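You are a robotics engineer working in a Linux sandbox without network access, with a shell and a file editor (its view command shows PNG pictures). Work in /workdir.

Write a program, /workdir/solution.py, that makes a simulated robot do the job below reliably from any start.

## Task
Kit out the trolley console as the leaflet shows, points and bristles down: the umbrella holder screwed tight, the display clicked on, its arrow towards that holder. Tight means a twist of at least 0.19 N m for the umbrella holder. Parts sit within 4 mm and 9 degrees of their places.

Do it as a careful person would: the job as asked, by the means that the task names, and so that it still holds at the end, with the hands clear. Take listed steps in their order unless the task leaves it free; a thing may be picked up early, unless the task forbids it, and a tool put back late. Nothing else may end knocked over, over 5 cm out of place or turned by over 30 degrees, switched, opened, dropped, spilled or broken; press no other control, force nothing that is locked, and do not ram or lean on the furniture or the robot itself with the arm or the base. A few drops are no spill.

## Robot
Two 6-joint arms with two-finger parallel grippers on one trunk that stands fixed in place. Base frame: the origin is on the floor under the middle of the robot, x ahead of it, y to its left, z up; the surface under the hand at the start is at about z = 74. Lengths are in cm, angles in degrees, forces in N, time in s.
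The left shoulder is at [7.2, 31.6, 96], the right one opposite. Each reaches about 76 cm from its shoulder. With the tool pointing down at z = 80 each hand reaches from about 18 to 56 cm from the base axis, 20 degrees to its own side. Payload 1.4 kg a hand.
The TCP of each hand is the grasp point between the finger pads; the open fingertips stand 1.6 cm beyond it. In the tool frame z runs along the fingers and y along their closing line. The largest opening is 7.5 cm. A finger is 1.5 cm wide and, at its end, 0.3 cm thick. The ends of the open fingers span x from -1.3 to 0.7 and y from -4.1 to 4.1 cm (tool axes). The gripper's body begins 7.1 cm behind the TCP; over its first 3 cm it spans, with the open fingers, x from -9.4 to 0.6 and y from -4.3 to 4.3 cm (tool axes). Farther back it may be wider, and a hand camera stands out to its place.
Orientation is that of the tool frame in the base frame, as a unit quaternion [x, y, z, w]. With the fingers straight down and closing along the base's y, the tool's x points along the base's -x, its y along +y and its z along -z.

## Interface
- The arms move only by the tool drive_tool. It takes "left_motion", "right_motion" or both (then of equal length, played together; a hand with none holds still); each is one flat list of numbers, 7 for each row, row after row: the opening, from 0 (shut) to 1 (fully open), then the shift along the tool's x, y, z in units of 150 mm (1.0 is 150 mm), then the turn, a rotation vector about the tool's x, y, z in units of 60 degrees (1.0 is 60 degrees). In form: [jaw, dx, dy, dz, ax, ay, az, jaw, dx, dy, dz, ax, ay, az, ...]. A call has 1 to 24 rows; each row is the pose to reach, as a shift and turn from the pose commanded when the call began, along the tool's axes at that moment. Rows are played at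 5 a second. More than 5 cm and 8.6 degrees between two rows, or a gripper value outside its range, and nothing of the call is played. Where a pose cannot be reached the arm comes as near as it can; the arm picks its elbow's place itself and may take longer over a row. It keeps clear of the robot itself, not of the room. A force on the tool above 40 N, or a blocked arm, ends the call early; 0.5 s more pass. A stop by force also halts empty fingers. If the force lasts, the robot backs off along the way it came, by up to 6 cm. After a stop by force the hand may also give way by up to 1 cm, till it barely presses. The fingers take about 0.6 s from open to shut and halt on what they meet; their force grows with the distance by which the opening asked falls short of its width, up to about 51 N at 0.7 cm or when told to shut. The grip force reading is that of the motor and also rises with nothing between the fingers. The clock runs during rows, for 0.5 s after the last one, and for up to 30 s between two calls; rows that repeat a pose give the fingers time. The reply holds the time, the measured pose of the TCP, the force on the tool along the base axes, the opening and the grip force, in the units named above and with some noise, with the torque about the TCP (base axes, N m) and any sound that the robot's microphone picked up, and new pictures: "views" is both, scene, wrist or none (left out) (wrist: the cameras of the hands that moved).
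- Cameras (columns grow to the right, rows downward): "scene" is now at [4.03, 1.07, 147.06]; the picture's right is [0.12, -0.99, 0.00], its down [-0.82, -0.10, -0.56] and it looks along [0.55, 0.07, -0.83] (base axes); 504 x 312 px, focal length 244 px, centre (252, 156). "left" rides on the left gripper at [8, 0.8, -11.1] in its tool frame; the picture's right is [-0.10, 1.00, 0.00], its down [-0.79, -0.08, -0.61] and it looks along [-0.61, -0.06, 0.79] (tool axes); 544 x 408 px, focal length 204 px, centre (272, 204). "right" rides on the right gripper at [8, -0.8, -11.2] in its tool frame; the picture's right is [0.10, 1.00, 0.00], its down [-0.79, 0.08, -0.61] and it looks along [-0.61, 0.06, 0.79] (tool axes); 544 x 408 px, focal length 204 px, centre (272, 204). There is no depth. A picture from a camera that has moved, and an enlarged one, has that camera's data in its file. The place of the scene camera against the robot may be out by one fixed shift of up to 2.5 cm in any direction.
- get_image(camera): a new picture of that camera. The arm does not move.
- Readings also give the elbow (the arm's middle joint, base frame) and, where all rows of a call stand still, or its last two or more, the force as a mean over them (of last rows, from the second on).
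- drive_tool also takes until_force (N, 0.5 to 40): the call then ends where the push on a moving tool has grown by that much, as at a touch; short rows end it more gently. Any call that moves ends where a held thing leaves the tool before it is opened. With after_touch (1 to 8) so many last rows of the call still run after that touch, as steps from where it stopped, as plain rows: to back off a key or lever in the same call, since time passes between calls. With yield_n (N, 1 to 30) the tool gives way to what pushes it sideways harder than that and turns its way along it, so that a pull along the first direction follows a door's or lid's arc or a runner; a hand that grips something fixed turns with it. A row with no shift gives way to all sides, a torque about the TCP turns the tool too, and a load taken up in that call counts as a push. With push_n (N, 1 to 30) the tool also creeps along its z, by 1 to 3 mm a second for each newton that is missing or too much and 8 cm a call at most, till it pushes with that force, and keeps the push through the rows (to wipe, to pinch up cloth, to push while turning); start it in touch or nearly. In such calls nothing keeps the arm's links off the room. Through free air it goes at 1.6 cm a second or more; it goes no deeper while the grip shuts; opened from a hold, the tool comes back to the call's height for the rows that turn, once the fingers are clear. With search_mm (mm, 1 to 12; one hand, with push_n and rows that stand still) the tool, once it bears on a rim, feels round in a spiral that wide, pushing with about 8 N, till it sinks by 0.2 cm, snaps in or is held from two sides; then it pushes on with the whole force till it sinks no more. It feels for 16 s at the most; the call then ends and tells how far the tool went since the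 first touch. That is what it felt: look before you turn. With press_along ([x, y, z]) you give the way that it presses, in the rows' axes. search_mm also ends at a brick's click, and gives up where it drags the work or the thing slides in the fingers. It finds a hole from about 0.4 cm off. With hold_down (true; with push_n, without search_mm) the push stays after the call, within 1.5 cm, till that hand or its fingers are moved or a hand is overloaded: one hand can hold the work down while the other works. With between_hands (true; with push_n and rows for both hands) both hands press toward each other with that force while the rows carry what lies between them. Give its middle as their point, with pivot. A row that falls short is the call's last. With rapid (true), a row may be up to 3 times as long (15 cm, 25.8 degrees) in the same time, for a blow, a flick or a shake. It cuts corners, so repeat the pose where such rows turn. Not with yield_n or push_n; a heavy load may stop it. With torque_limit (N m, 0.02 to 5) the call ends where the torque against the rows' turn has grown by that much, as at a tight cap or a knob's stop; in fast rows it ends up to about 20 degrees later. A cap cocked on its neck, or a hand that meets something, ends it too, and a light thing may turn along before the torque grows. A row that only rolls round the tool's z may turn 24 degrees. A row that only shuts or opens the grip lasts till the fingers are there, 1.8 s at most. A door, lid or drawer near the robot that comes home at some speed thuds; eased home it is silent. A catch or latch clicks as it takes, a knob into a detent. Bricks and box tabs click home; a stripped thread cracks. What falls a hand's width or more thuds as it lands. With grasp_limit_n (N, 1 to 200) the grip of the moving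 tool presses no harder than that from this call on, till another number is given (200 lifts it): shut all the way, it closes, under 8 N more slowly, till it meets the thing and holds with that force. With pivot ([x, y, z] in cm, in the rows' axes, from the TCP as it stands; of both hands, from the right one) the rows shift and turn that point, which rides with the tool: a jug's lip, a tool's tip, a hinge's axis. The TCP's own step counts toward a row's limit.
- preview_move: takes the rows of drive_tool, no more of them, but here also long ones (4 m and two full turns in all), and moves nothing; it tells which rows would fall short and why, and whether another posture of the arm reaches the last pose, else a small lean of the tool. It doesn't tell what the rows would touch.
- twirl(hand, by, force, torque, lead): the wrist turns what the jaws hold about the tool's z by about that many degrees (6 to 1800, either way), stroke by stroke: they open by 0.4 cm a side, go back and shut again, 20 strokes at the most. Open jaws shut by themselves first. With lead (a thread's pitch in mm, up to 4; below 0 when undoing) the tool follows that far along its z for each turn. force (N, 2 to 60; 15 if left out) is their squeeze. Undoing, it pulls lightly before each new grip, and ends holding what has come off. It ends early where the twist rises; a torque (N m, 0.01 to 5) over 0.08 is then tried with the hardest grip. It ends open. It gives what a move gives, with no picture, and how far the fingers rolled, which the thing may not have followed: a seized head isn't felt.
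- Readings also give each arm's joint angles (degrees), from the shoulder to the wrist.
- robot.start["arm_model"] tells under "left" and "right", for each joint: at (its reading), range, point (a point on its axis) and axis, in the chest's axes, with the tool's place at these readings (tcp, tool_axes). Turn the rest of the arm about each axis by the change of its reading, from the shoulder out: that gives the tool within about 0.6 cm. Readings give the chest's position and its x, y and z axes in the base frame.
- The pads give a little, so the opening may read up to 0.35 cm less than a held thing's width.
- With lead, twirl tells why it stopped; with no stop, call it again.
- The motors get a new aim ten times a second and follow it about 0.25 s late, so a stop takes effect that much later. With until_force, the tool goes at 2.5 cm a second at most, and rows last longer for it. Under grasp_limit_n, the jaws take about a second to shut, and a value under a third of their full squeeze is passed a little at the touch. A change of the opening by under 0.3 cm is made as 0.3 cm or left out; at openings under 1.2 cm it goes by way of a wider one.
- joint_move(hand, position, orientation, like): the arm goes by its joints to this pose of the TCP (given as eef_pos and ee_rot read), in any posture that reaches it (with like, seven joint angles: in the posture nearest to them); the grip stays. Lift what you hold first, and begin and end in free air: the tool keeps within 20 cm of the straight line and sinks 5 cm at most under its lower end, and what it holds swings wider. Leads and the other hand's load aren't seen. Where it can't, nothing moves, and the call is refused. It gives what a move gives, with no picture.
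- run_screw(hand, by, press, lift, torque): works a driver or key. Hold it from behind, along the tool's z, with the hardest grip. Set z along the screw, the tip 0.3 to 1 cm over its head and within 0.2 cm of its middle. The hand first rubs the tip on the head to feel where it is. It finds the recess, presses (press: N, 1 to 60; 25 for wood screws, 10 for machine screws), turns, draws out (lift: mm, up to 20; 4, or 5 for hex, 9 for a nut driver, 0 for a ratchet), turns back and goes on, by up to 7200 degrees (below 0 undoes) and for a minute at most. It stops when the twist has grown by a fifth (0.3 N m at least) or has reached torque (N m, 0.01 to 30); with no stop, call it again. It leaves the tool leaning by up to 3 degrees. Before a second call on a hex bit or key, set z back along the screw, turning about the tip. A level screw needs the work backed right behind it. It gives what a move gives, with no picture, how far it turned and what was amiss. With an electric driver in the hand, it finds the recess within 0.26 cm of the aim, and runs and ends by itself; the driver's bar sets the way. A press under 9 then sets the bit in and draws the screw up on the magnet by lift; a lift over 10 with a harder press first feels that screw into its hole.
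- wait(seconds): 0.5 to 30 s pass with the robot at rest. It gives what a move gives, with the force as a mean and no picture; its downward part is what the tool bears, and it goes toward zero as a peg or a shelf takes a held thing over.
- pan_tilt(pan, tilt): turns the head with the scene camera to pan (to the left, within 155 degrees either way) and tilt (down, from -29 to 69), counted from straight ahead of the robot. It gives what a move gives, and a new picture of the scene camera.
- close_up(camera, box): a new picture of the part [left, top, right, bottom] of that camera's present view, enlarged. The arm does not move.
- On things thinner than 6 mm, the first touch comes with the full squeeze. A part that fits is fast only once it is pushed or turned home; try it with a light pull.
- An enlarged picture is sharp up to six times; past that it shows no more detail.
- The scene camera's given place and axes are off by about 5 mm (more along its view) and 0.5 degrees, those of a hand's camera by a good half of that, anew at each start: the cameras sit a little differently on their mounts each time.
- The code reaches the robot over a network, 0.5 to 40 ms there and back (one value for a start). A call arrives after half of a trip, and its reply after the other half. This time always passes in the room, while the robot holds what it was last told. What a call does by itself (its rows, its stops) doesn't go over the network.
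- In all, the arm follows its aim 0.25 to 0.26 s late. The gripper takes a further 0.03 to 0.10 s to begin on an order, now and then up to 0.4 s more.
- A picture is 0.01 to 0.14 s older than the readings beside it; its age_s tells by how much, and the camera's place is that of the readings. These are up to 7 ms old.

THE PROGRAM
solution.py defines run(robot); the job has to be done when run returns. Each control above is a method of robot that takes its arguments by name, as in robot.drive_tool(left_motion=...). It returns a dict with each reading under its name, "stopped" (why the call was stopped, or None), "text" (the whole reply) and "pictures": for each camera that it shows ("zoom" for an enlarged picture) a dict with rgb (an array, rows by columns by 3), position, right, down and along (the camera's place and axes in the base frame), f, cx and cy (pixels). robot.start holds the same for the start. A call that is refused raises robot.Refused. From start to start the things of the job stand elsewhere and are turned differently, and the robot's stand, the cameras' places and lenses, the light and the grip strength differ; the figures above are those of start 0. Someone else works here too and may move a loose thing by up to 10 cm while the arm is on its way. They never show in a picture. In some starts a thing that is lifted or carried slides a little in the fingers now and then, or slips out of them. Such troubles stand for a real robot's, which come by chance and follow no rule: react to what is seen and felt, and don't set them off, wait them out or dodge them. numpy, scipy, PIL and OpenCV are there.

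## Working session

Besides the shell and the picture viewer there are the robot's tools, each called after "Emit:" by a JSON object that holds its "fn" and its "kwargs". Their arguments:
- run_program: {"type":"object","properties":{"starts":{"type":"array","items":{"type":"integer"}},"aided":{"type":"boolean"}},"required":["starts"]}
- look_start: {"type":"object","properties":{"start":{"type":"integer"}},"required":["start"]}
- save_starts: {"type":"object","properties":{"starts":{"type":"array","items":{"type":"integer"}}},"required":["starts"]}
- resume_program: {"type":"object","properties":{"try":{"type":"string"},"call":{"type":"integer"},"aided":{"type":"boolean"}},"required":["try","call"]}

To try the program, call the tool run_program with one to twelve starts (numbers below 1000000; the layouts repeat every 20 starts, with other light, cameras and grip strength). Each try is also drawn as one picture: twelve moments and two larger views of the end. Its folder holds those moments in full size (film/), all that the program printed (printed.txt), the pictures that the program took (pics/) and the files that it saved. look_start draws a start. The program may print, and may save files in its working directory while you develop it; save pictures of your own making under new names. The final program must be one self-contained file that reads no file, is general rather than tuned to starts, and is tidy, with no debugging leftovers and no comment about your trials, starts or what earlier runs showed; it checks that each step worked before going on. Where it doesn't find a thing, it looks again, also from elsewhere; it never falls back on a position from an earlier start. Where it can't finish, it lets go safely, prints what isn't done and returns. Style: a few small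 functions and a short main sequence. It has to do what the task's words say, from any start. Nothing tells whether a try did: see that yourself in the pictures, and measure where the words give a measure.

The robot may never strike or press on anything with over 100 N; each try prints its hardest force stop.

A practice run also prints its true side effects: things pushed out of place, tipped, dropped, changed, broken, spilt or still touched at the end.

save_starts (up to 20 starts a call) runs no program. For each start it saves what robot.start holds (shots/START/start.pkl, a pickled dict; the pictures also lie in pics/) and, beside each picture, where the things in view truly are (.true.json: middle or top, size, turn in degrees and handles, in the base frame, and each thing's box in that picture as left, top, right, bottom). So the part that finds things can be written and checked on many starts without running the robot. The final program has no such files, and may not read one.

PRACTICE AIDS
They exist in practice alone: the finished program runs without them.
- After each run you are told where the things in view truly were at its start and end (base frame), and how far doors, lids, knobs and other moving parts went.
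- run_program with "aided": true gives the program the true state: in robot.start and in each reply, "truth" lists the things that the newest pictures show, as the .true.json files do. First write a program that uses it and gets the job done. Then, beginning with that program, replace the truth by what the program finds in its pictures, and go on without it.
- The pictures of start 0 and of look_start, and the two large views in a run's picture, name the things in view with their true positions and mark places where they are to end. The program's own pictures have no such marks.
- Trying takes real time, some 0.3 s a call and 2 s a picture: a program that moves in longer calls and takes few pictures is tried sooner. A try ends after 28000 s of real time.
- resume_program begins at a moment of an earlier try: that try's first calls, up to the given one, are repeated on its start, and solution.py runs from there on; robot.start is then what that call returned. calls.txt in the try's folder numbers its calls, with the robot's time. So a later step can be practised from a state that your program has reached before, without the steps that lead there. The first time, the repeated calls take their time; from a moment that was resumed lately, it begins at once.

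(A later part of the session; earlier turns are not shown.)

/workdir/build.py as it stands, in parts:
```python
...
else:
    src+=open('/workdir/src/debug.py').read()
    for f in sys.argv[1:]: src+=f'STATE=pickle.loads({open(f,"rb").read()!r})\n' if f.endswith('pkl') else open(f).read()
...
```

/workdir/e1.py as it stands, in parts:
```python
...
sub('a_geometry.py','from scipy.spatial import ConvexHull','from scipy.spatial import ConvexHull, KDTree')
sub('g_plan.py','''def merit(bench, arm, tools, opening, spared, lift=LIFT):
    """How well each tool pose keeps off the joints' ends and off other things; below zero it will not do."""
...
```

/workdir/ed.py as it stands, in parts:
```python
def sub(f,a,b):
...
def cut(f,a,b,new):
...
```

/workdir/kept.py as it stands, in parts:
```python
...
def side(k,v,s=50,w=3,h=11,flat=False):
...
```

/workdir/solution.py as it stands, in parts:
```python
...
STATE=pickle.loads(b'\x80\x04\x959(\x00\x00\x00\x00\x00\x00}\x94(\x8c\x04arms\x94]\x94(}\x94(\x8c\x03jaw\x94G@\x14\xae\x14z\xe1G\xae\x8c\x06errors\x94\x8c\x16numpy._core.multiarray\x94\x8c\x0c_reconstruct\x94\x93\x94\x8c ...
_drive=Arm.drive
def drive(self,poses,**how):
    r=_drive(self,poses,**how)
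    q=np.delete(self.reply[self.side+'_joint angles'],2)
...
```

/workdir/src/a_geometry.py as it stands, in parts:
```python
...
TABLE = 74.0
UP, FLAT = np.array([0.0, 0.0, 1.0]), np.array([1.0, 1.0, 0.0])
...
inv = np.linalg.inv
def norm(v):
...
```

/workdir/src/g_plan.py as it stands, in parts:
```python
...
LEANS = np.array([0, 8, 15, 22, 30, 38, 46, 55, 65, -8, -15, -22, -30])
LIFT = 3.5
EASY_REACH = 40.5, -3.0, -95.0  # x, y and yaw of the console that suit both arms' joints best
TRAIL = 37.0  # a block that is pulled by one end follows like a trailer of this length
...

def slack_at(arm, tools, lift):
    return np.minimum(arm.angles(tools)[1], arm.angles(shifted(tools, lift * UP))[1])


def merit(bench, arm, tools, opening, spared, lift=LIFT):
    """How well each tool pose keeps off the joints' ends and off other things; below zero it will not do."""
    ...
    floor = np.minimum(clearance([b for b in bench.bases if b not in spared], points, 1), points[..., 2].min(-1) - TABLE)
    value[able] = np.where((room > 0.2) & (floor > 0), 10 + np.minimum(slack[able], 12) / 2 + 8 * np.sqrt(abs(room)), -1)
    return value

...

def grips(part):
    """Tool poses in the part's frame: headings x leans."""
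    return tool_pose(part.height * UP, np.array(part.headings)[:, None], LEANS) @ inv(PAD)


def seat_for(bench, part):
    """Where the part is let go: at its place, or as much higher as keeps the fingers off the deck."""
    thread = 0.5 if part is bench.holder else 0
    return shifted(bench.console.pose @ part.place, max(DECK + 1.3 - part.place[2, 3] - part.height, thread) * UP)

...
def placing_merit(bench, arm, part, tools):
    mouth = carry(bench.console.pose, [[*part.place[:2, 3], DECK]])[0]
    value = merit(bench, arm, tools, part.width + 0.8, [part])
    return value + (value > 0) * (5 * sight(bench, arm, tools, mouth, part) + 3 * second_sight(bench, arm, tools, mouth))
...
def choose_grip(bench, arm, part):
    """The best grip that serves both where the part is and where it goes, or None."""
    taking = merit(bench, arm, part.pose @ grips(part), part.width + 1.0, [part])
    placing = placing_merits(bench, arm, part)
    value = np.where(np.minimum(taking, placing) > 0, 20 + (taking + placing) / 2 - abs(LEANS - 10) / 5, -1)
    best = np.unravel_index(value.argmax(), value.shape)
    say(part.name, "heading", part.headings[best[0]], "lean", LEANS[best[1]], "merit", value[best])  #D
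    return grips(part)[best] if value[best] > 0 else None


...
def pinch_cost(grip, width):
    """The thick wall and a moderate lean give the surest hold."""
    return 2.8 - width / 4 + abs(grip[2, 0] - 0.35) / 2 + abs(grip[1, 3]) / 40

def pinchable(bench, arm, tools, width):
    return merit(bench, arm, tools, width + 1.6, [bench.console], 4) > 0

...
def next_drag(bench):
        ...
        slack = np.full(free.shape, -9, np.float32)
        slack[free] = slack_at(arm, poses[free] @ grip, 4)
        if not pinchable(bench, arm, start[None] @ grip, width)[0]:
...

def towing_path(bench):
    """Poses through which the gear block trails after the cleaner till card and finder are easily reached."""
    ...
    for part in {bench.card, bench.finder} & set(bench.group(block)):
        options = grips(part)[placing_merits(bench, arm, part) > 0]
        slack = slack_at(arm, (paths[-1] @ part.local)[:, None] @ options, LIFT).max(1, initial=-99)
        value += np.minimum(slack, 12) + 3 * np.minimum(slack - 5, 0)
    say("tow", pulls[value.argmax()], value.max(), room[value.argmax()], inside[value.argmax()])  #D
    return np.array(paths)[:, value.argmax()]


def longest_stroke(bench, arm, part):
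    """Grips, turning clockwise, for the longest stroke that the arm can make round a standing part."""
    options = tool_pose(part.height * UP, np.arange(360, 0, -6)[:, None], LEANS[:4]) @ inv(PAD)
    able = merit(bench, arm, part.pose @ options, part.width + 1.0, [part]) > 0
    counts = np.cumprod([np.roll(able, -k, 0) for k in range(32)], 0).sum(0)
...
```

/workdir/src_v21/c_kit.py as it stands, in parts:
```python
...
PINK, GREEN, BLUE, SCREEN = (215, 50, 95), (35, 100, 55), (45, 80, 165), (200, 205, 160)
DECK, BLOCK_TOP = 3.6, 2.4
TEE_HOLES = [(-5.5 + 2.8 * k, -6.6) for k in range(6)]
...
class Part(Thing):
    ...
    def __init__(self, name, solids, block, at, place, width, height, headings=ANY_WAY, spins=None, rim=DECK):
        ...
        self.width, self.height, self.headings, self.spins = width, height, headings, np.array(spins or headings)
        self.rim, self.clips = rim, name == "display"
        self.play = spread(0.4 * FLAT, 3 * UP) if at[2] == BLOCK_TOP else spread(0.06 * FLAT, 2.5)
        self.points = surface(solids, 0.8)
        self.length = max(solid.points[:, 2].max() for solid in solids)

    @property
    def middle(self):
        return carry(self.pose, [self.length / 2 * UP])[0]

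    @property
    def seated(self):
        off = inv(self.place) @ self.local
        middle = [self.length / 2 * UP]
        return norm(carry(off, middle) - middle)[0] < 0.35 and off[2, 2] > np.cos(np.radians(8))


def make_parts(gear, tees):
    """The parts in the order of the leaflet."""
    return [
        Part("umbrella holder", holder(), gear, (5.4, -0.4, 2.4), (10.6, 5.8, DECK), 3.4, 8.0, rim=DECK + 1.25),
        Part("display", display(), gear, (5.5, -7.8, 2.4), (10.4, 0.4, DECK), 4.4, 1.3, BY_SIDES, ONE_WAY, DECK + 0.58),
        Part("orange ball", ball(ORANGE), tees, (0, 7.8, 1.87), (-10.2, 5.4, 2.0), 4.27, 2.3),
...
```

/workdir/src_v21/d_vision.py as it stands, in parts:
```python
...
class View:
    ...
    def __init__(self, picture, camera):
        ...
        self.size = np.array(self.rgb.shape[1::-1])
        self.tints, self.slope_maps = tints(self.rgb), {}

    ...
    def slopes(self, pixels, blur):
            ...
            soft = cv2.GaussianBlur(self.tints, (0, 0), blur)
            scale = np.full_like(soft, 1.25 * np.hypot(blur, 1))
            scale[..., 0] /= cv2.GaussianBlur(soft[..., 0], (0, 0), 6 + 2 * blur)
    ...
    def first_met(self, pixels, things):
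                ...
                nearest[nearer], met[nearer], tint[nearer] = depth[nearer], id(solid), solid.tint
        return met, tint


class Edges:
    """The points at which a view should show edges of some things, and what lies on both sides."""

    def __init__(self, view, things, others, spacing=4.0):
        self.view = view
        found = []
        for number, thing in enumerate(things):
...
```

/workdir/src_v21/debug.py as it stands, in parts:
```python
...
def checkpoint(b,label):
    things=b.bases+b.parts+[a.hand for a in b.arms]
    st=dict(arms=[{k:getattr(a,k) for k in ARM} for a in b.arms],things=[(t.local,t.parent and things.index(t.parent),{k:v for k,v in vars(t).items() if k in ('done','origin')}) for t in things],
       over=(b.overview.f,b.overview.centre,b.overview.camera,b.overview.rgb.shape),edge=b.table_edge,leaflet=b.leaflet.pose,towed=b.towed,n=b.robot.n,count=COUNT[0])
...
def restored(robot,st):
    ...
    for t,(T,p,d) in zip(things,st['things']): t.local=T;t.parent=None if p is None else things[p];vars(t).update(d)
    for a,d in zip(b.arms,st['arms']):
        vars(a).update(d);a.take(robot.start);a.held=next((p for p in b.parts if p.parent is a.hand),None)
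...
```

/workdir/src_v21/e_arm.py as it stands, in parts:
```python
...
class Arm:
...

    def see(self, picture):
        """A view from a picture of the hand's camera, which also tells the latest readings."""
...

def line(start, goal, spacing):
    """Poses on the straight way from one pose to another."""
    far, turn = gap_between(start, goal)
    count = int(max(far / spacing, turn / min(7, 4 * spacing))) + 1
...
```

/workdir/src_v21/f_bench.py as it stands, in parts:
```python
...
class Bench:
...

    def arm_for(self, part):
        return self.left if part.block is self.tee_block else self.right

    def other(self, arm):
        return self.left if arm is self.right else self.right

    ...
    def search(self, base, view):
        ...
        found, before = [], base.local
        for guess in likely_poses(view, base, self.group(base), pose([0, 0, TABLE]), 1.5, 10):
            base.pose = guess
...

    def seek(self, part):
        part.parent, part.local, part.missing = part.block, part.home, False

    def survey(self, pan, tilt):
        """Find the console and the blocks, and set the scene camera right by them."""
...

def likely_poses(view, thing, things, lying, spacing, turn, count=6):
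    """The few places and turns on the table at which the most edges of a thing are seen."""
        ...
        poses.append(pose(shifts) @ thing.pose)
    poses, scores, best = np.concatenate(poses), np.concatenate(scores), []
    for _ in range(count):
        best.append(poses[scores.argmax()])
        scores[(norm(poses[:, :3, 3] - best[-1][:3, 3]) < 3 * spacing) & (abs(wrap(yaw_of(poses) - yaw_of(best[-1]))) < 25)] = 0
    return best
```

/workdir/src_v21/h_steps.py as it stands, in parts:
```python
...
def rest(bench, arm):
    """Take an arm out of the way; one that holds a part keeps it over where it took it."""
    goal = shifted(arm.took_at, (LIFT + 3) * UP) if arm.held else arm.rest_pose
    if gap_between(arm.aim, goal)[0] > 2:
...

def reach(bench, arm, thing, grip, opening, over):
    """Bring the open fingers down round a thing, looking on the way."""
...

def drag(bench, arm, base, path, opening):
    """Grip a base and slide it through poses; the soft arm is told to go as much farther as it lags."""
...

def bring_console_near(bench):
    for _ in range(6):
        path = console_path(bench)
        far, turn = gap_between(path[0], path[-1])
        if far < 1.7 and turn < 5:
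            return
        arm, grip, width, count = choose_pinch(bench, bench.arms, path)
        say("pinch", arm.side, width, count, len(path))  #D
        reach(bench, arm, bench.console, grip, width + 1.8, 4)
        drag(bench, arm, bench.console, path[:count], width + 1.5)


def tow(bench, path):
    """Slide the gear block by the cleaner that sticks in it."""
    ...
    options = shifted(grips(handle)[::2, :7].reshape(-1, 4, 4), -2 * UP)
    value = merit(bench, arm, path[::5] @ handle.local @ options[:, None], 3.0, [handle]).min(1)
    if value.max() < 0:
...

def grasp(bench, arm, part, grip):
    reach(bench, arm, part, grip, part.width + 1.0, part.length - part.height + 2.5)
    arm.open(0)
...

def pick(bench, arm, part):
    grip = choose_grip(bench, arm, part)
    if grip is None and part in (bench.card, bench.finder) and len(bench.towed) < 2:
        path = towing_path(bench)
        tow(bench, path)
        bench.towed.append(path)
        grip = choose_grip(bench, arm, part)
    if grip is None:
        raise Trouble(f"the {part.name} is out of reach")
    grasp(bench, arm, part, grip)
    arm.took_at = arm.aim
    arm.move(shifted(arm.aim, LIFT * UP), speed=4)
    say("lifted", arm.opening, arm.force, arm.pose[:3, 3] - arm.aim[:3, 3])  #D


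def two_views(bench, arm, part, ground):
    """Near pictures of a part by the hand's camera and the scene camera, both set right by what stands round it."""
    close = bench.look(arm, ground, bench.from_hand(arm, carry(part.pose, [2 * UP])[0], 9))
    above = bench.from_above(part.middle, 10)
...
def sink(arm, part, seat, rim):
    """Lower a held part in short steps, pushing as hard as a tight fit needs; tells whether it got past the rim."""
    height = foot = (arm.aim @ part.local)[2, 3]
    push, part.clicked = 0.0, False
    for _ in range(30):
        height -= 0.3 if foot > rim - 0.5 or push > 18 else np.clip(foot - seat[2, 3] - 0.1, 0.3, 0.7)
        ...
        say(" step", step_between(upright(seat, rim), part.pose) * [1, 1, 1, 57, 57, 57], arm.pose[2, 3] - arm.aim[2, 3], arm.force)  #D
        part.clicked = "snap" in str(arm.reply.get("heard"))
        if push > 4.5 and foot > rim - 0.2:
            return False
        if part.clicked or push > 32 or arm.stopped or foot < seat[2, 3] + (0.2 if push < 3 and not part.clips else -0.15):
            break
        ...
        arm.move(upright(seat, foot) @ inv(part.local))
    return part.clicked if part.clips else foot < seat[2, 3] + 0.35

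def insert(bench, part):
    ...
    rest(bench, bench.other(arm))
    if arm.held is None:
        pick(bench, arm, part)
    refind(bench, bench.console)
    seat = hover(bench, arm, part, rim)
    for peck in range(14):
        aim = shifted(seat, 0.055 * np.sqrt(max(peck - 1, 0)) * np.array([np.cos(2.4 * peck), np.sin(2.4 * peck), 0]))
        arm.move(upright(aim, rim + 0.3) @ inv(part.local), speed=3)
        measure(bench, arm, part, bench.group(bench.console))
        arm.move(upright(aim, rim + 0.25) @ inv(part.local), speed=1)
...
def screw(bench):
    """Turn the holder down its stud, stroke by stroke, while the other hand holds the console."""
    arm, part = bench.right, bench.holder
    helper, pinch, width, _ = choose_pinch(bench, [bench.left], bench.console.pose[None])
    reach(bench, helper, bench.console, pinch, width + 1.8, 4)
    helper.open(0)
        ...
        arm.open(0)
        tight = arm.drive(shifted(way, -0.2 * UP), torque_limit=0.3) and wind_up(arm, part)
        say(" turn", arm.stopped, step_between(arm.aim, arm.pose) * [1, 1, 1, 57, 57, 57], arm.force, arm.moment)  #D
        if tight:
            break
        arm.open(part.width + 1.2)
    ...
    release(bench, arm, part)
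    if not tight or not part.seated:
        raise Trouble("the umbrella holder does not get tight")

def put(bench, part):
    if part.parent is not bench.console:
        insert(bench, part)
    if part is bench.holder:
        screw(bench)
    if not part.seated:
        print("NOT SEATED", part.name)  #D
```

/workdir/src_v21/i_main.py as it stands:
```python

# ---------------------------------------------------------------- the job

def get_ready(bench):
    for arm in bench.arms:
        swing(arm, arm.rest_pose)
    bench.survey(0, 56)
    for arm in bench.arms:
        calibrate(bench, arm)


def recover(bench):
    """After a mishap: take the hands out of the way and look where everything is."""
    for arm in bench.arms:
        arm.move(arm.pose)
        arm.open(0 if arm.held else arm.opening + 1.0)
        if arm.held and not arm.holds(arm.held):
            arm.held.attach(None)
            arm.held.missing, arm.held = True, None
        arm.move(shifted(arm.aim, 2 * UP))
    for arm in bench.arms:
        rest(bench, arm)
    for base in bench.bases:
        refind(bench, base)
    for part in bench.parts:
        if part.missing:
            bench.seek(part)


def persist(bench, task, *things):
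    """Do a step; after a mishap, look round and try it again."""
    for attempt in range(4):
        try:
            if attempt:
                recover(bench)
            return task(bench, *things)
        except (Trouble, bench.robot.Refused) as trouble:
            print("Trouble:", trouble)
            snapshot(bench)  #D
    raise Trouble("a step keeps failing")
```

```bash
cd /workdir && python3 - <<'E'
from ed import *
sub('c_kit.py','''        self.length = max(solid.points[:, 2].max() for solid in solids)
''','''        self.length = max(solid.points[:, 2].max() for solid in solids)
        self.over = max(self.length - height + 2.5, LIFT)
''')
sub('g_plan.py','LIFT = 3.5\n','')
sub('c_kit.py','DECK, BLOCK_TOP = 3.6, 2.4','DECK, BLOCK_TOP, LIFT = 3.6, 2.4, 3.5')
sub('g_plan.py','def merit(bench, arm, tools, opening, spared, lift=LIFT):','def merit(bench, arm, tools, opening, spared, lift):')
sub('g_plan.py','value = merit(bench, arm, tools, part.width + 0.8, [part])','value = merit(bench, arm, tools, part.width + 0.8, [part], max(part.rim + 2.5 - part.place[2, 3], LIFT))')
sub('g_plan.py','part.pose @ grips(part), part.width + 1.0, [part])','part.pose @ grips(part), part.width + 1.0, [part], part.over)')
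sub('g_plan.py','@ options, LIFT).max(1, initial=-99)','@ options, part.over).max(1, initial=-99)')
sub('g_plan.py','part.pose @ options, part.width + 1.0, [part]) > 0','part.pose @ options, part.width + 1.0, [part], part.over + 1) > 0')
sub('h_steps.py','(LIFT + 3) * UP','LIFT * UP')
sub('h_steps.py','3.0, [handle]).min(1)','3.0, [handle], 5.5).min(1)')
sub('h_steps.py','part.width + 1.0, part.length - part.height + 2.5)','part.width + 1.0, part.over)')
cut('h_steps.py','def bring_console_near','def tow(','''def bring_console_near(bench):
    for _ in range(6):
        plan = next_drag(bench)
        if plan is None:
            return
        arm, grip, width, path = plan
        say("pinch", arm.side, width, grip[:2, 3], len(path), path[-1, :2, 3], yaw_of(path[-1]))  #D
        reach(bench, arm, bench.console, grip, width + 1.8, 4)
        drag(bench, arm, bench.console, path, width + 1.5)


''')
sub('g_plan.py','''def towing_path(bench):''','''def steadying_pinch(bench, arm):
    """The grip, and the wall's thickness, by which an arm best holds the console still."""
    for grip, width in sorted(PINCHES, key=lambda pinch: pinch_cost(*pinch)):
        if pinchable(bench, arm, bench.console.pose[None] @ grip, width)[0] and slack_at(arm, bench.console.pose @ grip, 4) > 6:
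            return grip, width
    raise Trouble("the console cannot be held")


def towing_path(bench):''')
sub('h_steps.py','''    arm, part = bench.right, bench.holder
    helper, pinch, width, _ = choose_pinch(bench, [bench.left], bench.console.pose[None])
''','''    arm, helper, part = bench.right, bench.left, bench.holder
    pinch, width = steadying_pinch(bench, helper)
''')
E
export OMP_NUM_THREADS=1 OPENBLAS_NUM_THREADS=1; (python3 t27.py 'list(range(31,160,20))+list(range(0,20))' > o1.txt 2>&1 &  python3 t27.py 'list(range(20,46))' > o2.txt 2>&1; wait); cat o1.txt o2.txt | awk '/tow tow/||/NO/||/Err/' | cut -c1-250; sort -n o1.txt | head -20 | sed 's/.*>//' | tr '\n' ' '
```

```text
3 (64,-7,-162) 9s 285 r5/38(1,6) n12 r1.1 i0>(47,-5,-96) tow tow NO score card
23 (61,-15,-177) 14s 284 r5/22(1,6) n12 r1.1 i0>(48,-4,-94) r5/30(1,6) n2 r0.3 i0>(48,-6,-95) tow tow NO score card
35 (62,2,-3) 10s 287 l5/46(-0,6) n13 r2.0 i0>(47,-3,-97) tow tow
43 (62,-11,179) 8s 345 r5/22(1,6) n12 r1.1 i0>(47,-4,-95) tow tow NO score card
(39,3,-95) tow (46,-2,-97) tow (40,-0,-98) (47,-5,-96) tow tow NO score card (43,-4,-95) tow (40,-3,-94) (44,-3,-93) tow (44,-3,-96) tow (39,-1,-95) tow (40,-3,-95) tow (43,-3,-95) tow (42,-3,-96) tow (39,-10,-87) tow (40,-3,-95) (39,-9,-91) (47,-3,-96) tow (41,3,-94) tow (41,-3,-97) (42,-4,-94) tow (43,-3,-96) tow 
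```

```bash
cd /workdir && python3 - <<'E'
from ed import *
sub('c_kit.py','''        self.over = max(self.length - height + 2.5, LIFT)
''','')
sub('g_plan.py','EASY_REACH = ','LIFT = 3.5\nEASY_REACH = ')
sub('c_kit.py','DECK, BLOCK_TOP, LIFT = 3.6, 2.4, 3.5','DECK, BLOCK_TOP = 3.6, 2.4')
sub('g_plan.py','def merit(bench, arm, tools, opening, spared, lift):','def merit(bench, arm, tools, opening, spared, lift=LIFT):')
sub('g_plan.py','part.pose @ grips(part), part.width + 1.0, [part], part.over)','part.pose @ grips(part), part.width + 1.0, [part])')
sub('g_plan.py','@ options, part.over).max(1, initial=-99)','@ options, LIFT).max(1, initial=-99)')
sub('g_plan.py','[part], part.over + 1) > 0','[part]) > 0')
sub('g_plan.py','[bench.console], 4) > 0','[bench.console]) > 0')
sub('g_plan.py','def slack_at(arm, tools, lift):','def slack_at(arm, tools, lift=LIFT):')
sub('g_plan.py','poses[free] @ grip, 4)','poses[free] @ grip)')
sub('g_plan.py','bench.console.pose @ grip, 4) > 6','bench.console.pose @ grip) > 6')
sub('g_plan.py','@ options, LIFT).max','@ options).max')
sub('h_steps.py','3.0, [handle], 5.5).min(1)','3.0, [handle]).min(1)')
sub('h_steps.py','part.width + 1.0, part.over)','part.width + 1.0, part.length - part.height + 2.5)')
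sub('e_arm.py','''    def see(self, picture):''','''    def raised(self, T, height):
        """A tool pose so much higher, and tipped outward if the arm does not get there otherwise."""
        axis, higher = np.cross(unit((T[:3, 3] - SHOULDER[self.side]) * FLAT), UP), shifted(T, height * UP)
        for tip in np.radians(np.linspace(0, 3 * height, 10)):
            higher[:3, :3] = Rotation.from_rotvec(tip * axis).as_matrix() @ T[:3, :3]
            if self.angles(higher)[1] > 3:
                break
        return higher

    def see(self, picture):''')
cut('h_steps.py','def reach(','def drag(','''def locate(bench, arm, thing):
    """See from near by just how a thing stands; a second camera and a wider search settle a doubt."""
    things = bench.group(thing)
    fit = Fit([bench.look(arm)], things, bench.besides(things), thing.pose, thing.play)
    if thing in bench.parts and (fit.seen < 0.6 or thing.parent is None):
        wider = Fit(two_views(bench, arm, thing, bench.ground(thing)), things, bench.besides(things), thing.pose, 3 * thing.play)
        say("  wider", fit.seen, wider.seen)  #D
        fit = wider if wider.seen > fit.seen - 0.1 else fit
    keep("waiting " + thing.name, fit)  #D
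    if fit.seen < 0.35:
        raise Missing(thing)
    thing.pose = fit.motion @ thing.pose


def reach(bench, arm, thing, grip, opening, over):
    """Bring the open fingers down round a thing, looking on the way."""
    arm.jaw = min(opening, 7.5)
    travel(bench, arm, arm.raised(thing.pose @ grip, over))
    locate(bench, arm, thing)
    for height in (over - 1, 0):
        goal = arm.raised(thing.pose @ grip, height)
        for _ in range(5):
            arm.move(goal, speed=4)
            if not height or gap_between(arm.pose, goal)[0] > 0.22:
                bench.look(arm, bench.ground(thing))
            say(" reach", height, step_between(goal, arm.pose) * [1, 1, 1, 57, 57, 57], arm.force)  #D
            if gap_between(arm.pose, goal)[0] < 0.22 or arm.force[2] > 10:
                break
        if gap_between(arm.pose, goal)[0] > 0.6 or arm.force[2] > 10:
            raise Trouble(f"the fingers do not get round the {thing.name}")


''')
E
cat runs/021*/printed.txt | grep -E "^ reach" | awk '{print $2}' | uniq -c | awk '{c[$1]++} END{for(k in c)print k,c[k]}' | sort -n | tr '\n' ';'; python3 st.py 021 'waiting' | head -30
```

```text
1 324;2 62;3 10;4 17;7 1;waiting console          30 seen [0.39 0.68 0.69] 0.81 xy 0.02 z [0. 0. 0.] rot [0.   0.   0.03]
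waiting umbrella holder  20 seen [0.55 0.59 0.59] 0.69 xy 0.08 z [0. 0. 0.] rot [0.   0.   0.16]
waiting display          13 seen [0.25 0.25 0.26] 0.88 xy 0.06 z [0. 0. 0.] rot [0.   0.   0.28]
waiting orange ball      8 seen [0.87 0.88 0.89] 0.90 xy 0.01 z [ 0. -0.  0.] rot [0.37 0.31 0.1 ]
waiting yellow ball      8 seen [0.88 0.9  0.91] 0.91 xy 0.02 z [ 0. -0.  0.] rot [0.85 1.24 0.02]
waiting white ball       8 seen [0.85 0.89 0.93] 0.94 xy 0.01 z [ 0. -0.  0.] rot [0.7  0.58 0.02]
waiting score card       12 seen [0.33 0.47 0.53] 0.71 xy 0.04 z [0. 0. 0.] rot [3.8  0.72 1.39]
waiting laser finder     8 seen [0.76 0.82 0.82] 0.84 xy 0.07 z [0. 0. 0.] rot [0.   0.   0.98]
waiting marker pen       8 seen [0.85 0.87 0.88] 0.90 xy 0.01 z [ 0. -0.  0.] rot [0.32 0.51 0.05]
waiting score pencil     8 seen [0.67 0.76 0.81] 0.84 xy 0.0 z [0. 0. 0.] rot [0.78 0.99 0.07]
waiting blue chip        8 seen [0.81 0.82 0.82] 0.85 xy 0.01 z [0. 0. 0.] rot [0.84 0.18 0.51]
waiting red chip         8 seen [0.72 0.73 0.73] 0.81 xy 0.01 z [0. 0. 0.] rot [0.46 0.11 0.64]
waiting groove cleaner   18 seen [0.77 0.85 0.88] 0.90 xy 0.01 z [0. 0. 0.] rot [0.9  0.64 0.06]
waiting pitch fork       8 seen [0.57 0.65 0.77] 0.80 xy 0.01 z [0. 0. 0.] rot [2.36 1.   0.4 ]
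waiting short tee        16 seen [0.82 0.84 0.85] 0.89 xy 0.01 z [0. 0. 0.] rot [0.92 0.62 0.02]
waiting long tee         32 seen [0.74 0.76 0.8 ] 0.85 xy 0.01 z [0. 0. 0.] rot [0.56 0.54 0.03]
```

```bash
cd /workdir && python3 - <<'E'
from ed import *
# vision: masking
sub('d_vision.py','self.tints, self.slope_maps = tints(self.rgb), {}','self.tints, self.heed, self.slope_maps = tints(self.rgb), 1, {}')
sub('d_vision.py','scale = np.full_like(soft, 1.25 * np.hypot(blur, 1))','scale = np.full_like(soft, 1.25 * np.hypot(blur, 1)) * self.heed')
sub('d_vision.py','''        return met, tint

''','''        return met, tint

    def ignore(self, things):
        """Blind the view to the edges of things that are known."""
        met, tint = self.first_met(np.mgrid[:self.size[0], :self.size[1]].T.reshape(-1, 2), things)
        met, hidden = met.reshape(*self.size[::-1], 1), np.isnan(tint[:, 0]).reshape(*self.size[::-1], 1)
        self.heed = (ndimage.maximum_filter(met, 5) == ndimage.minimum_filter(met, 5)) & ~hidden

''')
# kit
sub('c_kit.py','''        self.rim, self.clips = rim, name == "display"
        self.play = spread(0.4 * FLAT, 3 * UP) if at[2] == BLOCK_TOP else spread(0.06 * FLAT, 2.5)
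''','''        self.rim, self.clips, self.fast = rim, name == "display", rim == DECK
        self.rests = [pose()] * (at[2] > 1) + [pose(width / 2 * UP, pitch=90)] * (headings is ANY_WAY and height > 4)
''')
sub('c_kit.py','''    @property
    def seated(self):
        off = inv(self.place) @ self.local
        middle = [self.length / 2 * UP]
        return norm(carry(off, middle) - middle)[0] < 0.35 and off[2, 2] > np.cos(np.radians(8))
''','''    @property
    def lying(self):
        return self.parent is None and self.pose[2, 2] < 0.7

    @property
    def play(self):
        if self.parent is None:
            return spread(0.3, 4)
        return spread(0.4 * FLAT, 3 * UP) if self.home[2, 3] == BLOCK_TOP else spread(0.06 * FLAT, 2.5)

    @property
    def seated(self):
        off, middle = inv(self.place) @ self.local, [self.length / 2 * UP]
        return self.fast and not self.missing and norm(carry(off, middle) - middle)[0] < 0.35 and off[2, 2] > 0.99
''')
cut('f_bench.py','    def seek(self, part):','    def survey(','''    def confirm(self, part, doubt):
        """Fit a part in a near picture from above; tells how well it is seen."""
        fit = Fit([self.from_above(part.middle, 8)], [part], self.besides([part]), pose(part.middle), doubt)
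        keep("confirm " + part.name, fit)  #D
        part.pose = fit.motion @ part.pose
        return fit.seen

    def lay_down(self, part, guess):
        """Slide a part that seems to be on the table along the line of sight onto what is in fact under it."""
        for level in (DECK, BLOCK_TOP, 0):
            part.pose = guess
            ray = part.middle - self.overview.camera[:3, 3]
            part.pose = shifted(guess, ray * level / ray[2])
            if clearance(self.bases, np.array([[[*part.middle[:2], TABLE + level - 0.2]]]), 1) < 0:
                return

    def seek(self, part):
        """Find a lost part: in its place, where it waited, near where it was last, or anywhere on the table."""
        last, part.missing = part.middle, False
        for part.parent, part.local in (self.console, part.place), (part.block, part.home):
            if self.confirm(part, spread([0.2, 0.2, 0.4], 3)) > 0.5:
                return
        part.parent = None
        for x, y in [last[:2]] + [(self.table_edge + x, y) for x in (16, 44) for y in (0, 40, -40)]:
            view, found = self.from_above([x, y, TABLE], 16), []
            view.ignore([*self.besides([part]), self.leaflet])
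            for rest in part.rests:
                for guess in likely_poses(view, [part], shifted(rest, [x, y, TABLE]), (16, 23), 0.35):
                    self.lay_down(part, guess)
                    found.append((self.confirm(part, spread(0.3, 5)), part.pose))
            seen, part.pose = max(found, key=lambda f: f[0])
            say("  sought", seen, part.middle, part.pose[:3, 2])  #D
            if seen > 0.55:
                return
        part.pose = pose()
        raise Trouble(f"the {part.name} is not to be seen")

''')
sub('f_bench.py','likely_poses(view, base, self.group(base), pose([0, 0, TABLE]), 1.5, 10)','likely_poses(view, self.group(base), pose([52, 0, TABLE]), (32, 56), 1.5)')
cut('f_bench.py','def likely_poses(','    poses, scores, best =','''def likely_poses(view, things, middle, extent, spacing, count=6):
    """The few places and turns of the first of some things, about a pose, at which the most of their edges are seen."""
    shifts = np.mgrid[-extent[0]:extent[0]:spacing, -extent[1]:extent[1]:spacing, 0:1].reshape(3, -1).T
    poses, scores = [], []
    for yaw in range(0, 360, 10):
        things[0].pose = pose(middle[:3, 3], yaw) @ shifted(middle, -middle[:3, 3])
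        score = Edges(view, things, []).score(pose(shifts), 1.5)
        scores.append(np.sort(score)[-300:])
        poses.append(shifted(things[0].pose, shifts[score.argsort()[-300:]]))
''')
sub('f_bench.py','< 3 * spacing) &','< 1.5 + 2 * spacing) &')
sub('f_bench.py','''    def arm_for(self, part):
        return self.left if part.block is self.tee_block else self.right
''','''    def arm_for(self, part):
        """The arm that holds a part, or else the one on its side."""
        on_left = part.middle[1] > 0 if part.parent is None else part.block is self.tee_block
        return next((arm for arm in self.arms if arm.held is part), self.left if on_left else self.right)
''')
# grips
cut('g_plan.py','def grips(part):','def seat_for','''def grips(part):
    """Tool poses in the part's frame: headings x leans. A lying part is taken aslant, with the fingers' very ends."""
    leans, pad = (SLANTS, pose([0, 0, 1.95 - part.width / 2])) if part.lying else (LEANS, PAD)
    return tool_pose(part.height * UP, np.array(part.headings)[:, None], leans) @ inv(pad)


''')
sub('g_plan.py','LIFT = 3.5','SLANTS = np.array([50, 58, 66, 74, -50, -58, -66])\nLIFT = 3.5')
sub('g_plan.py','''    taking = merit(bench, arm, part.pose @ grips(part), part.width + 1.0, [part])
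    placing = placing_merits(bench, arm, part)
    value = np.where(np.minimum(taking, placing) > 0, 20 + (taking + placing) / 2 - abs(LEANS - 10) / 5, -1)
    best = np.unravel_index(value.argmax(), value.shape)
    say(part.name, "heading", part.headings[best[0]], "lean", LEANS[best[1]], "merit", value[best])  #D
    return grips(part)[best] if value[best] > 0 else None
''','''    options = grips(part)
    taking, placing = merit(bench, arm, part.pose @ options, part.width + 1.0, [part]), placing_merits(bench, arm, part)
    awkward = abs(np.degrees(np.arcsin(-options[..., 2, 0])) - 10) / 5 + 30 * abs((part.pose @ options)[..., 2, 1])
    value = np.where(np.minimum(taking, placing) > 0, 20 + (taking + placing) / 2 - awkward, -1)
    best = np.unravel_index(value.argmax(), value.shape)
    say(part.name, "heading", part.headings[best[0]], "lean", np.degrees(np.arcsin(-options[best][2, 0])), "merit", value[best])  #D
    return options[best] if value[best] > 0 else None
''')
E
python3 -c "
from dev import *
print(tool_pose([0,0,0],0,20), [ (round(g[2,0],2),w) for g,w in PINCHES[:6]])"
```

```text
[[-0.94  0.    0.34  0.  ]
 [ 0.    1.    0.    0.  ]
 [-0.34  0.   -0.94  0.  ]
 [ 0.    0.    0.    1.  ]] [(np.float64(-0.14), 4.6), (np.float64(-0.26), 4.6), (np.float64(-0.37), 4.6), (np.float64(-0.5), 4.6), (np.float64(-0.62), 4.6), (np.float64(-0.72), 4.6)]
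```

```bash
cd /workdir && python3 - <<'E'
from ed import *
sub('g_plan.py','''    """The thick wall and a moderate lean give the surest hold."""
    return 2.8 - width / 4 + abs(grip[2, 0] - 0.35) / 2 + abs(grip[1, 3]) / 40''','''    """The thick wall and upright fingers give the surest hold."""
    return 3 - width / 4 + abs(grip[2, 0]) / 2 + abs(grip[1, 3]) / 40''')
sub('g_plan.py','(floor > 0)','(floor > -0.15)')
sub('f_bench.py','self.confirm(part, spread(0.3, 5))','self.confirm(part, spread([0.3, 0.3, 0.05], [2, 2, 5]))')
cut('h_steps.py','def pick(','def two_views','''def pick(bench, arm, part):
    grip = choose_grip(bench, arm, part)
    while grip is None and part in (bench.card, bench.finder) and part.parent is part.block and len(bench.towed) < 2:
        path = towing_path(bench)
        tow(bench, path)
        bench.towed.append(path)
        grip = choose_grip(bench, arm, part)
    if grip is None:
        raise Trouble(f"the {part.name} is out of reach")
    reach(bench, arm, part, grip, part.width + 1.0, part.length - part.height + 2.5)
    arm.open(0)
    say("gripped", arm.opening, arm.reply[arm.side + "_grasp_force"])  #D
    measure(bench, arm, part, bench.ground(part))
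    part.attach(arm.hand)
    arm.held, arm.took_at = part, arm.aim


''')
cut('h_steps.py','def grasp(','def pick(','')
sub('h_steps.py','''    push, part.clicked = 0.0, False
''','')
sub('h_steps.py','''    height = foot = (arm.aim @ part.local)[2, 3]
''','''    height = foot = (arm.aim @ part.local)[2, 3]
    push = 0.0
''')
sub('h_steps.py','''        part.clicked = "snap" in str(arm.reply.get("heard"))
        if push > 4.5 and foot > rim - 0.2:
            return False
        if part.clicked or push''','''        clicked = part.clips and "snap" in str(arm.reply.get("heard"))
        part.fast |= clicked
        if push > 4.5 and foot > rim - 0.2 and not clicked:
            return False
        if clicked or push''')
sub('h_steps.py','return part.clicked if part.clips','return part.fast if part.clips')
sub('h_steps.py','''    if arm.held is None:
        pick(bench, arm, part)
''','''    if arm.held is None:
        half_way_in = part.parent is bench.console
        pick(bench, arm, part)
        if half_way_in and sink(arm, part, upright(part.pose, seat_for(bench, part)[2, 3]), rim):
            return release(bench, arm, part)
        arm.move(shifted(arm.took_at, LIFT * UP), speed=4)
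        say("lifted", arm.opening, arm.force, arm.pose[:3, 3] - arm.aim[:3, 3])  #D
''')
sub('h_steps.py','''        tight = arm.drive(shifted(way, -0.2 * UP), torque_limit=0.3) and wind_up(arm, part)''','''        part.fast = bool(arm.drive(shifted(way, -0.2 * UP), torque_limit=0.3)) and wind_up(arm, part)''')
sub('h_steps.py','''        if tight:
''','''        if part.fast:
''')
cut('h_steps.py','''    if not tight or not part.seated:''',None,'''

def put(bench, part):
    if part.parent is not bench.console or not (part.seated or part is bench.holder):
        insert(bench, part)
    if part is bench.holder and not part.seated:
        screw(bench)
    if not part.seated:
        raise Trouble(f"the {part.name} does not sit right")
''')
open('src/i_main.py','w').write('''

# ---------------------------------------------------------------- the job

def look_round(bench):
    """Take the arms out of the picture and find the console and the blocks; tells whether they were found."""
    for pan, tilt in (0, 56), (0, 48), (15, 60), (-15, 60):
        try:
            for arm in bench.arms:
                swing(arm, arm.rest_pose)
            bench.survey(pan, tilt)
            return True
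        except Trouble as trouble:
            print("Trouble:", trouble)
    return False


def stand_back(bench):
    """Free the fingers, take the hands out of the way and look where the console and the blocks are."""
    for arm in bench.arms:
        if gap_between(arm.pose, arm.rest_pose)[0] > 3:
            arm.move(arm.pose)
            arm.open(0 if arm.held else arm.opening + 1.0)
            if arm.held and not arm.holds(arm.held):
                arm.lose()
            arm.move(arm.raised(arm.aim, 2))
    for arm in bench.arms:
        rest(bench, arm)
    for base in bench.bases:
        refind(bench, base)


def let_go(bench):
    """Set down what a hand still holds where it was taken."""
    for arm in bench.arms:
        if arm.held:
            rest(bench, arm)
            arm.move(arm.took_at, speed=2, until_force=12)
            arm.lose()
    stand_back(bench)


def inspect(bench):
    """With the hands clear, see that all parts are still in their places."""
    stand_back(bench)
    for part in bench.group(bench.console)[1:]:
        before = part.local
        part.missing, part.local = bench.confirm(part, spread(0.1, 2)) < 0.2, before


def persist(bench, task, *things):
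    """Do a step; after a mishap, stand back, look and try it again. Tells whether it was done."""
    for attempt in range(5):
        try:
            if attempt:
                stand_back(bench)
            task(bench, *things)
            return True
        except (Trouble, ValueError, IndexError, bench.robot.Refused) as trouble:
            print("Trouble:", trouble)
            if not isinstance(trouble, Trouble): print(traceback.format_exc())  #D
            snapshot(bench)  #D
    return False


def kit_out(bench):
    for part in bench.parts:
        if not part.seated: checkpoint(bench, part.name)  #D
        if not part.seated and not persist(bench, put, part):
            persist(bench, let_go)
        if part is bench.finder:
            persist(bench, tow_back)


def run(robot):
    bench = Bench(robot)
    if look_round(bench) and all(persist(bench, calibrate, arm) for arm in bench.arms):
        persist(bench, bring_console_near)
        for _ in range(2):
            kit_out(bench)
            if persist(bench, inspect) and all(part.seated for part in bench.parts):
                break
    left_over = [part.name for part in bench.parts if not part.seated]
    print("Not done: " + ", ".join(left_over) if left_over else "The console is kitted out.")
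    verdict(bench)  #D
''')
sub('e_arm.py','''

def line(start''','''
    def lose(self):
        self.held.attach(None)
        self.held.missing, self.held = True, None


def line(start''')
sub('h_steps.py','''def put(bench, part):
''','''def put(bench, part):
    if part.missing:
        bench.seek(part)
''')
sub('f_bench.py','''        part.pose = pose()
        raise Trouble(f"the {part.name} is not to be seen")''','''        part.pose = pose(last * FLAT)
        raise Missing(part)''')
sub('c_kit.py','''        return self.fast and not self.missing and norm(carry(off, middle) - middle)[0] < 0.35 and off[2, 2] > 0.99
''','''        there = self.parent is not None and self.parent.name == "console" and not self.missing
        return there and self.fast and norm(carry(off, middle) - middle)[0] < 0.35 and off[2, 2] > 0.99
''')
sub('debug.py',"if k in ('done','origin')","if k in ('fast','missing')")
sub('debug.py',"    for a,d in zip(b.arms,st['arms']):","    for p,(T,_,d) in zip(b.parts,st['things'][3:]):\n        if 'fast' not in d and p.parent is b.console: p.fast=True\n    for a,d in zip(b.arms,st['arms']):")
open('src/exp1.py','w').write('''full_run=run
@guarded
def run(robot):
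    if 'STATE' not in globals(): return full_run(robot)
    b=restored(robot,STATE)
    kit_out(b)
    persist(b,inspect)
    print([p.name for p in b.parts if not p.seated],'not done')
    verdict(b)
''')
E
grep -n "play" src/*.py | grep -v display; python3 build.py runs/021_start38/cp183.pkl src/exp1.py
```

```text
src/b_shapes.py:97:    missing, play = False, spread(0.02 * FLAT, 0.05 * UP)
src/c_kit.py:103:    def play(self):
src/h_steps.py:40:    fit = Fit([bench.look(arm)], things, bench.besides(things), thing.pose, thing.play)
src/h_steps.py:42:        wider = Fit(two_views(bench, arm, thing, bench.ground(thing)), things, bench.besides(things), thing.pose, 3 * thing.play)
1598 lines
```

Emit:
{"fn": "resume_program", "kwargs": {"try": "021_start38", "call": 183, "aided": true}}

```text
start 38: the program ran to its end; ended at 1108 s after 666 calls; force stops 0; side effects: none; picture: runs/023_start38/film.png
truly, at the start (base frame, cm): trolley console middle [54.2, -0.9, 76.4], turned 80.0 degrees; match ball middle [60.1, 19.8, 78.0], turned 164.0 degrees; match ball middle [63.4, 31.7, 78.0], turned -146.0 degrees; match ball middle [61.8, 25.8, 78.0], turned -96.0 degrees; long tee middle [47.4, 36.6, 77.9], turned -106.0 degrees; long tee middle [45.0, 28.1, 77.9], turned -106.0 degrees; long tee middle [43.8, 23.9, 77.9], turned -106.0 degrees; long tee middle [50.5, 31.2, 77.9], turned -106.0 degrees; short tee middle [46.2, 32.4, 77.1], turned -106.0 degrees; short tee middle [51.7, 35.4, 77.1], turned -106.0 degrees; score pencil middle [49.3, 27.0, 78.9], turned -106.0 degrees; marker pen middle [48.1, 22.7, 79.2], turned -106.0 degrees; marker chip middle [54.0, 23.3, 76.4], turned -106.0 degrees; marker chip middle [56.4, 32.0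, 76.4], turned -106.0 degrees; pitch fork middle [39.2, -28.7, 78.2], turned -78.0 degrees; groove cleaner middle [40.1, -33.6, 78.9], turned -78.0 degrees
truly, at the end (base frame, cm): trolley console middle [43.2, -2.7, 76.4], turned -94.0 degrees; match ball middle [38.7, 7.9, 78.1], turned -170.0 degrees; match ball middle [44.0, 7.4, 78.1], turned -134.0 degrees; match ball middle [49.4, 7.0, 78.1], turned 141.0 degrees; long tee middle [36.9, 0.5, 78.3], turned 11.0 degrees; long tee middle [36.7, -2.4, 78.3], turned 12.0 degrees; long tee middle [36.5, -5.1, 78.3], turned -138.0 degrees; long tee middle [37.1, 3.3, 78.3], turned 12.0 degrees; short tee middle [36.0, -10.7, 77.5], turned 101.0 degrees; short tee middle [36.2, -7.9, 77.5], turned -124.0 degrees; score pencil middle [44.7, 2.7, 79.3], turned 10.0 degrees; marker pen middle [48.6, 2.4, 79.6], turned -94.0 degrees; marker chip middle [40.5, 1.4, 78.0], turned -95.0 degrees; marker chip middle [40.0, -4.8, 78.0], turned 85.0 degrees; pitch fork middle [36.3, -13.5, 78.6], turned 84.0 degrees; groove cleaner middle [39.9, -9.7, 79.4], turned -39.0 degrees
```

```bash
cd /workdir && ./sm 023; python3 sl.py 023; ./lg 38 023 | grep -E "confirm|sought|wider" | cut -c1-60 | sed 's/\[[^]]*$//; s/\[[-. 0-9]*\]$//' | tr '\n' ';'
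```

```text
## 023_start38 pecks 1 1 1 1 1 1 1 1 1 1 1 1 1 1 1 1 1 1 1snap 9slid real 878.
long tee 4 [283] [] not done
long tee 4 [283] VERDICT ? ? 1 1 2 ? 2 0 1 1 1 1 1 ? 0 1 1 1 1
023_start38 open 4.29>4.39; 45 display 0.60 0.6/1
 [265] confirm umbrella holder .68 234 ; [266] confirm display .82 196 ; [267] confirm orange ball .87 70 ; [268] confirm yellow ball .89 86 ; [269] confirm white ball .96 88 ; [270] confirm score card .87 258 ; [271] confirm laser finder .80 234 ; [272] confirm marker pen .82 69 ; [273] confirm score pencil .88 49 ; [274] confirm blue chip .90 44 ; [275] confirm red chip .89 44 ; [276] confirm groove cleaner .87 59 ; [277] confirm pitch fork .90 60 ; [278] confirm short tee 1 .62 30 ; [279] confirm short tee 2 .60 28 ; [280] confirm long tee 1 .60 40 ; [281] confirm long tee 2 .62 39 ; [282] confirm long tee 3 .62 39 ; [283] confirm long tee 4 .54 38 ;
```

```bash
cd /workdir && python3 - <<'E'
from ed import *
sub('c_kit.py','4.4, 1.3, BY_SIDES','4.4, 1.2, BY_SIDES')
sub('g_plan.py','max(DECK + 1.3 - part.place[2, 3] - part.height, thread)','max(DECK + 1.25 - part.place[2, 3] - part.height, thread)')
E
cat > src/exp2.py <<'E'
_hover=hover;DROPPED=set()
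def hover(bench,arm,part,rim):
    if part.name not in DROPPED:
        DROPPED.add(part.name)
        seats = seat_for(bench, part) @ pose(yaw=part.spins)
        seat = seats[placing_merit(bench, arm, part, seats @ inv(part.local)).argmax()]
        way=route(bench,arm,upright(seat, rim + 2.5) @ inv(part.local));n=int(RNG.uniform(20,380))
        arm.sweep(way[:n]);say('DROP',part.name,n,part.middle);arm.open(part.width+1.5);arm.drive([arm.aim]*8)
        raise Trouble('test drop')
    return _hover(bench,arm,part,rim)
@guarded
def run(robot):
    global RNG
    if 'STATE' in globals(): b=restored(robot,STATE)
    else:
        b=Bench(robot);look_round(b)
        for arm in b.arms: persist(b,calibrate,arm)
        persist(b,bring_console_near)
    for k in (1,3,7,8,11,13,15):
        p=b.parts[k];RNG=np.random.default_rng(int(b.table_edge*100)+k)
        if p.parent is not p.block: continue
        checkpoint(b,p.name)
        if not persist(b,put,p): print('FAILED');persist(b,let_go)
    for a in b.arms: rest(b,a)
    snapshot(b)
E
python3 build.py src/exp2.py
```

```text
1613 lines
```

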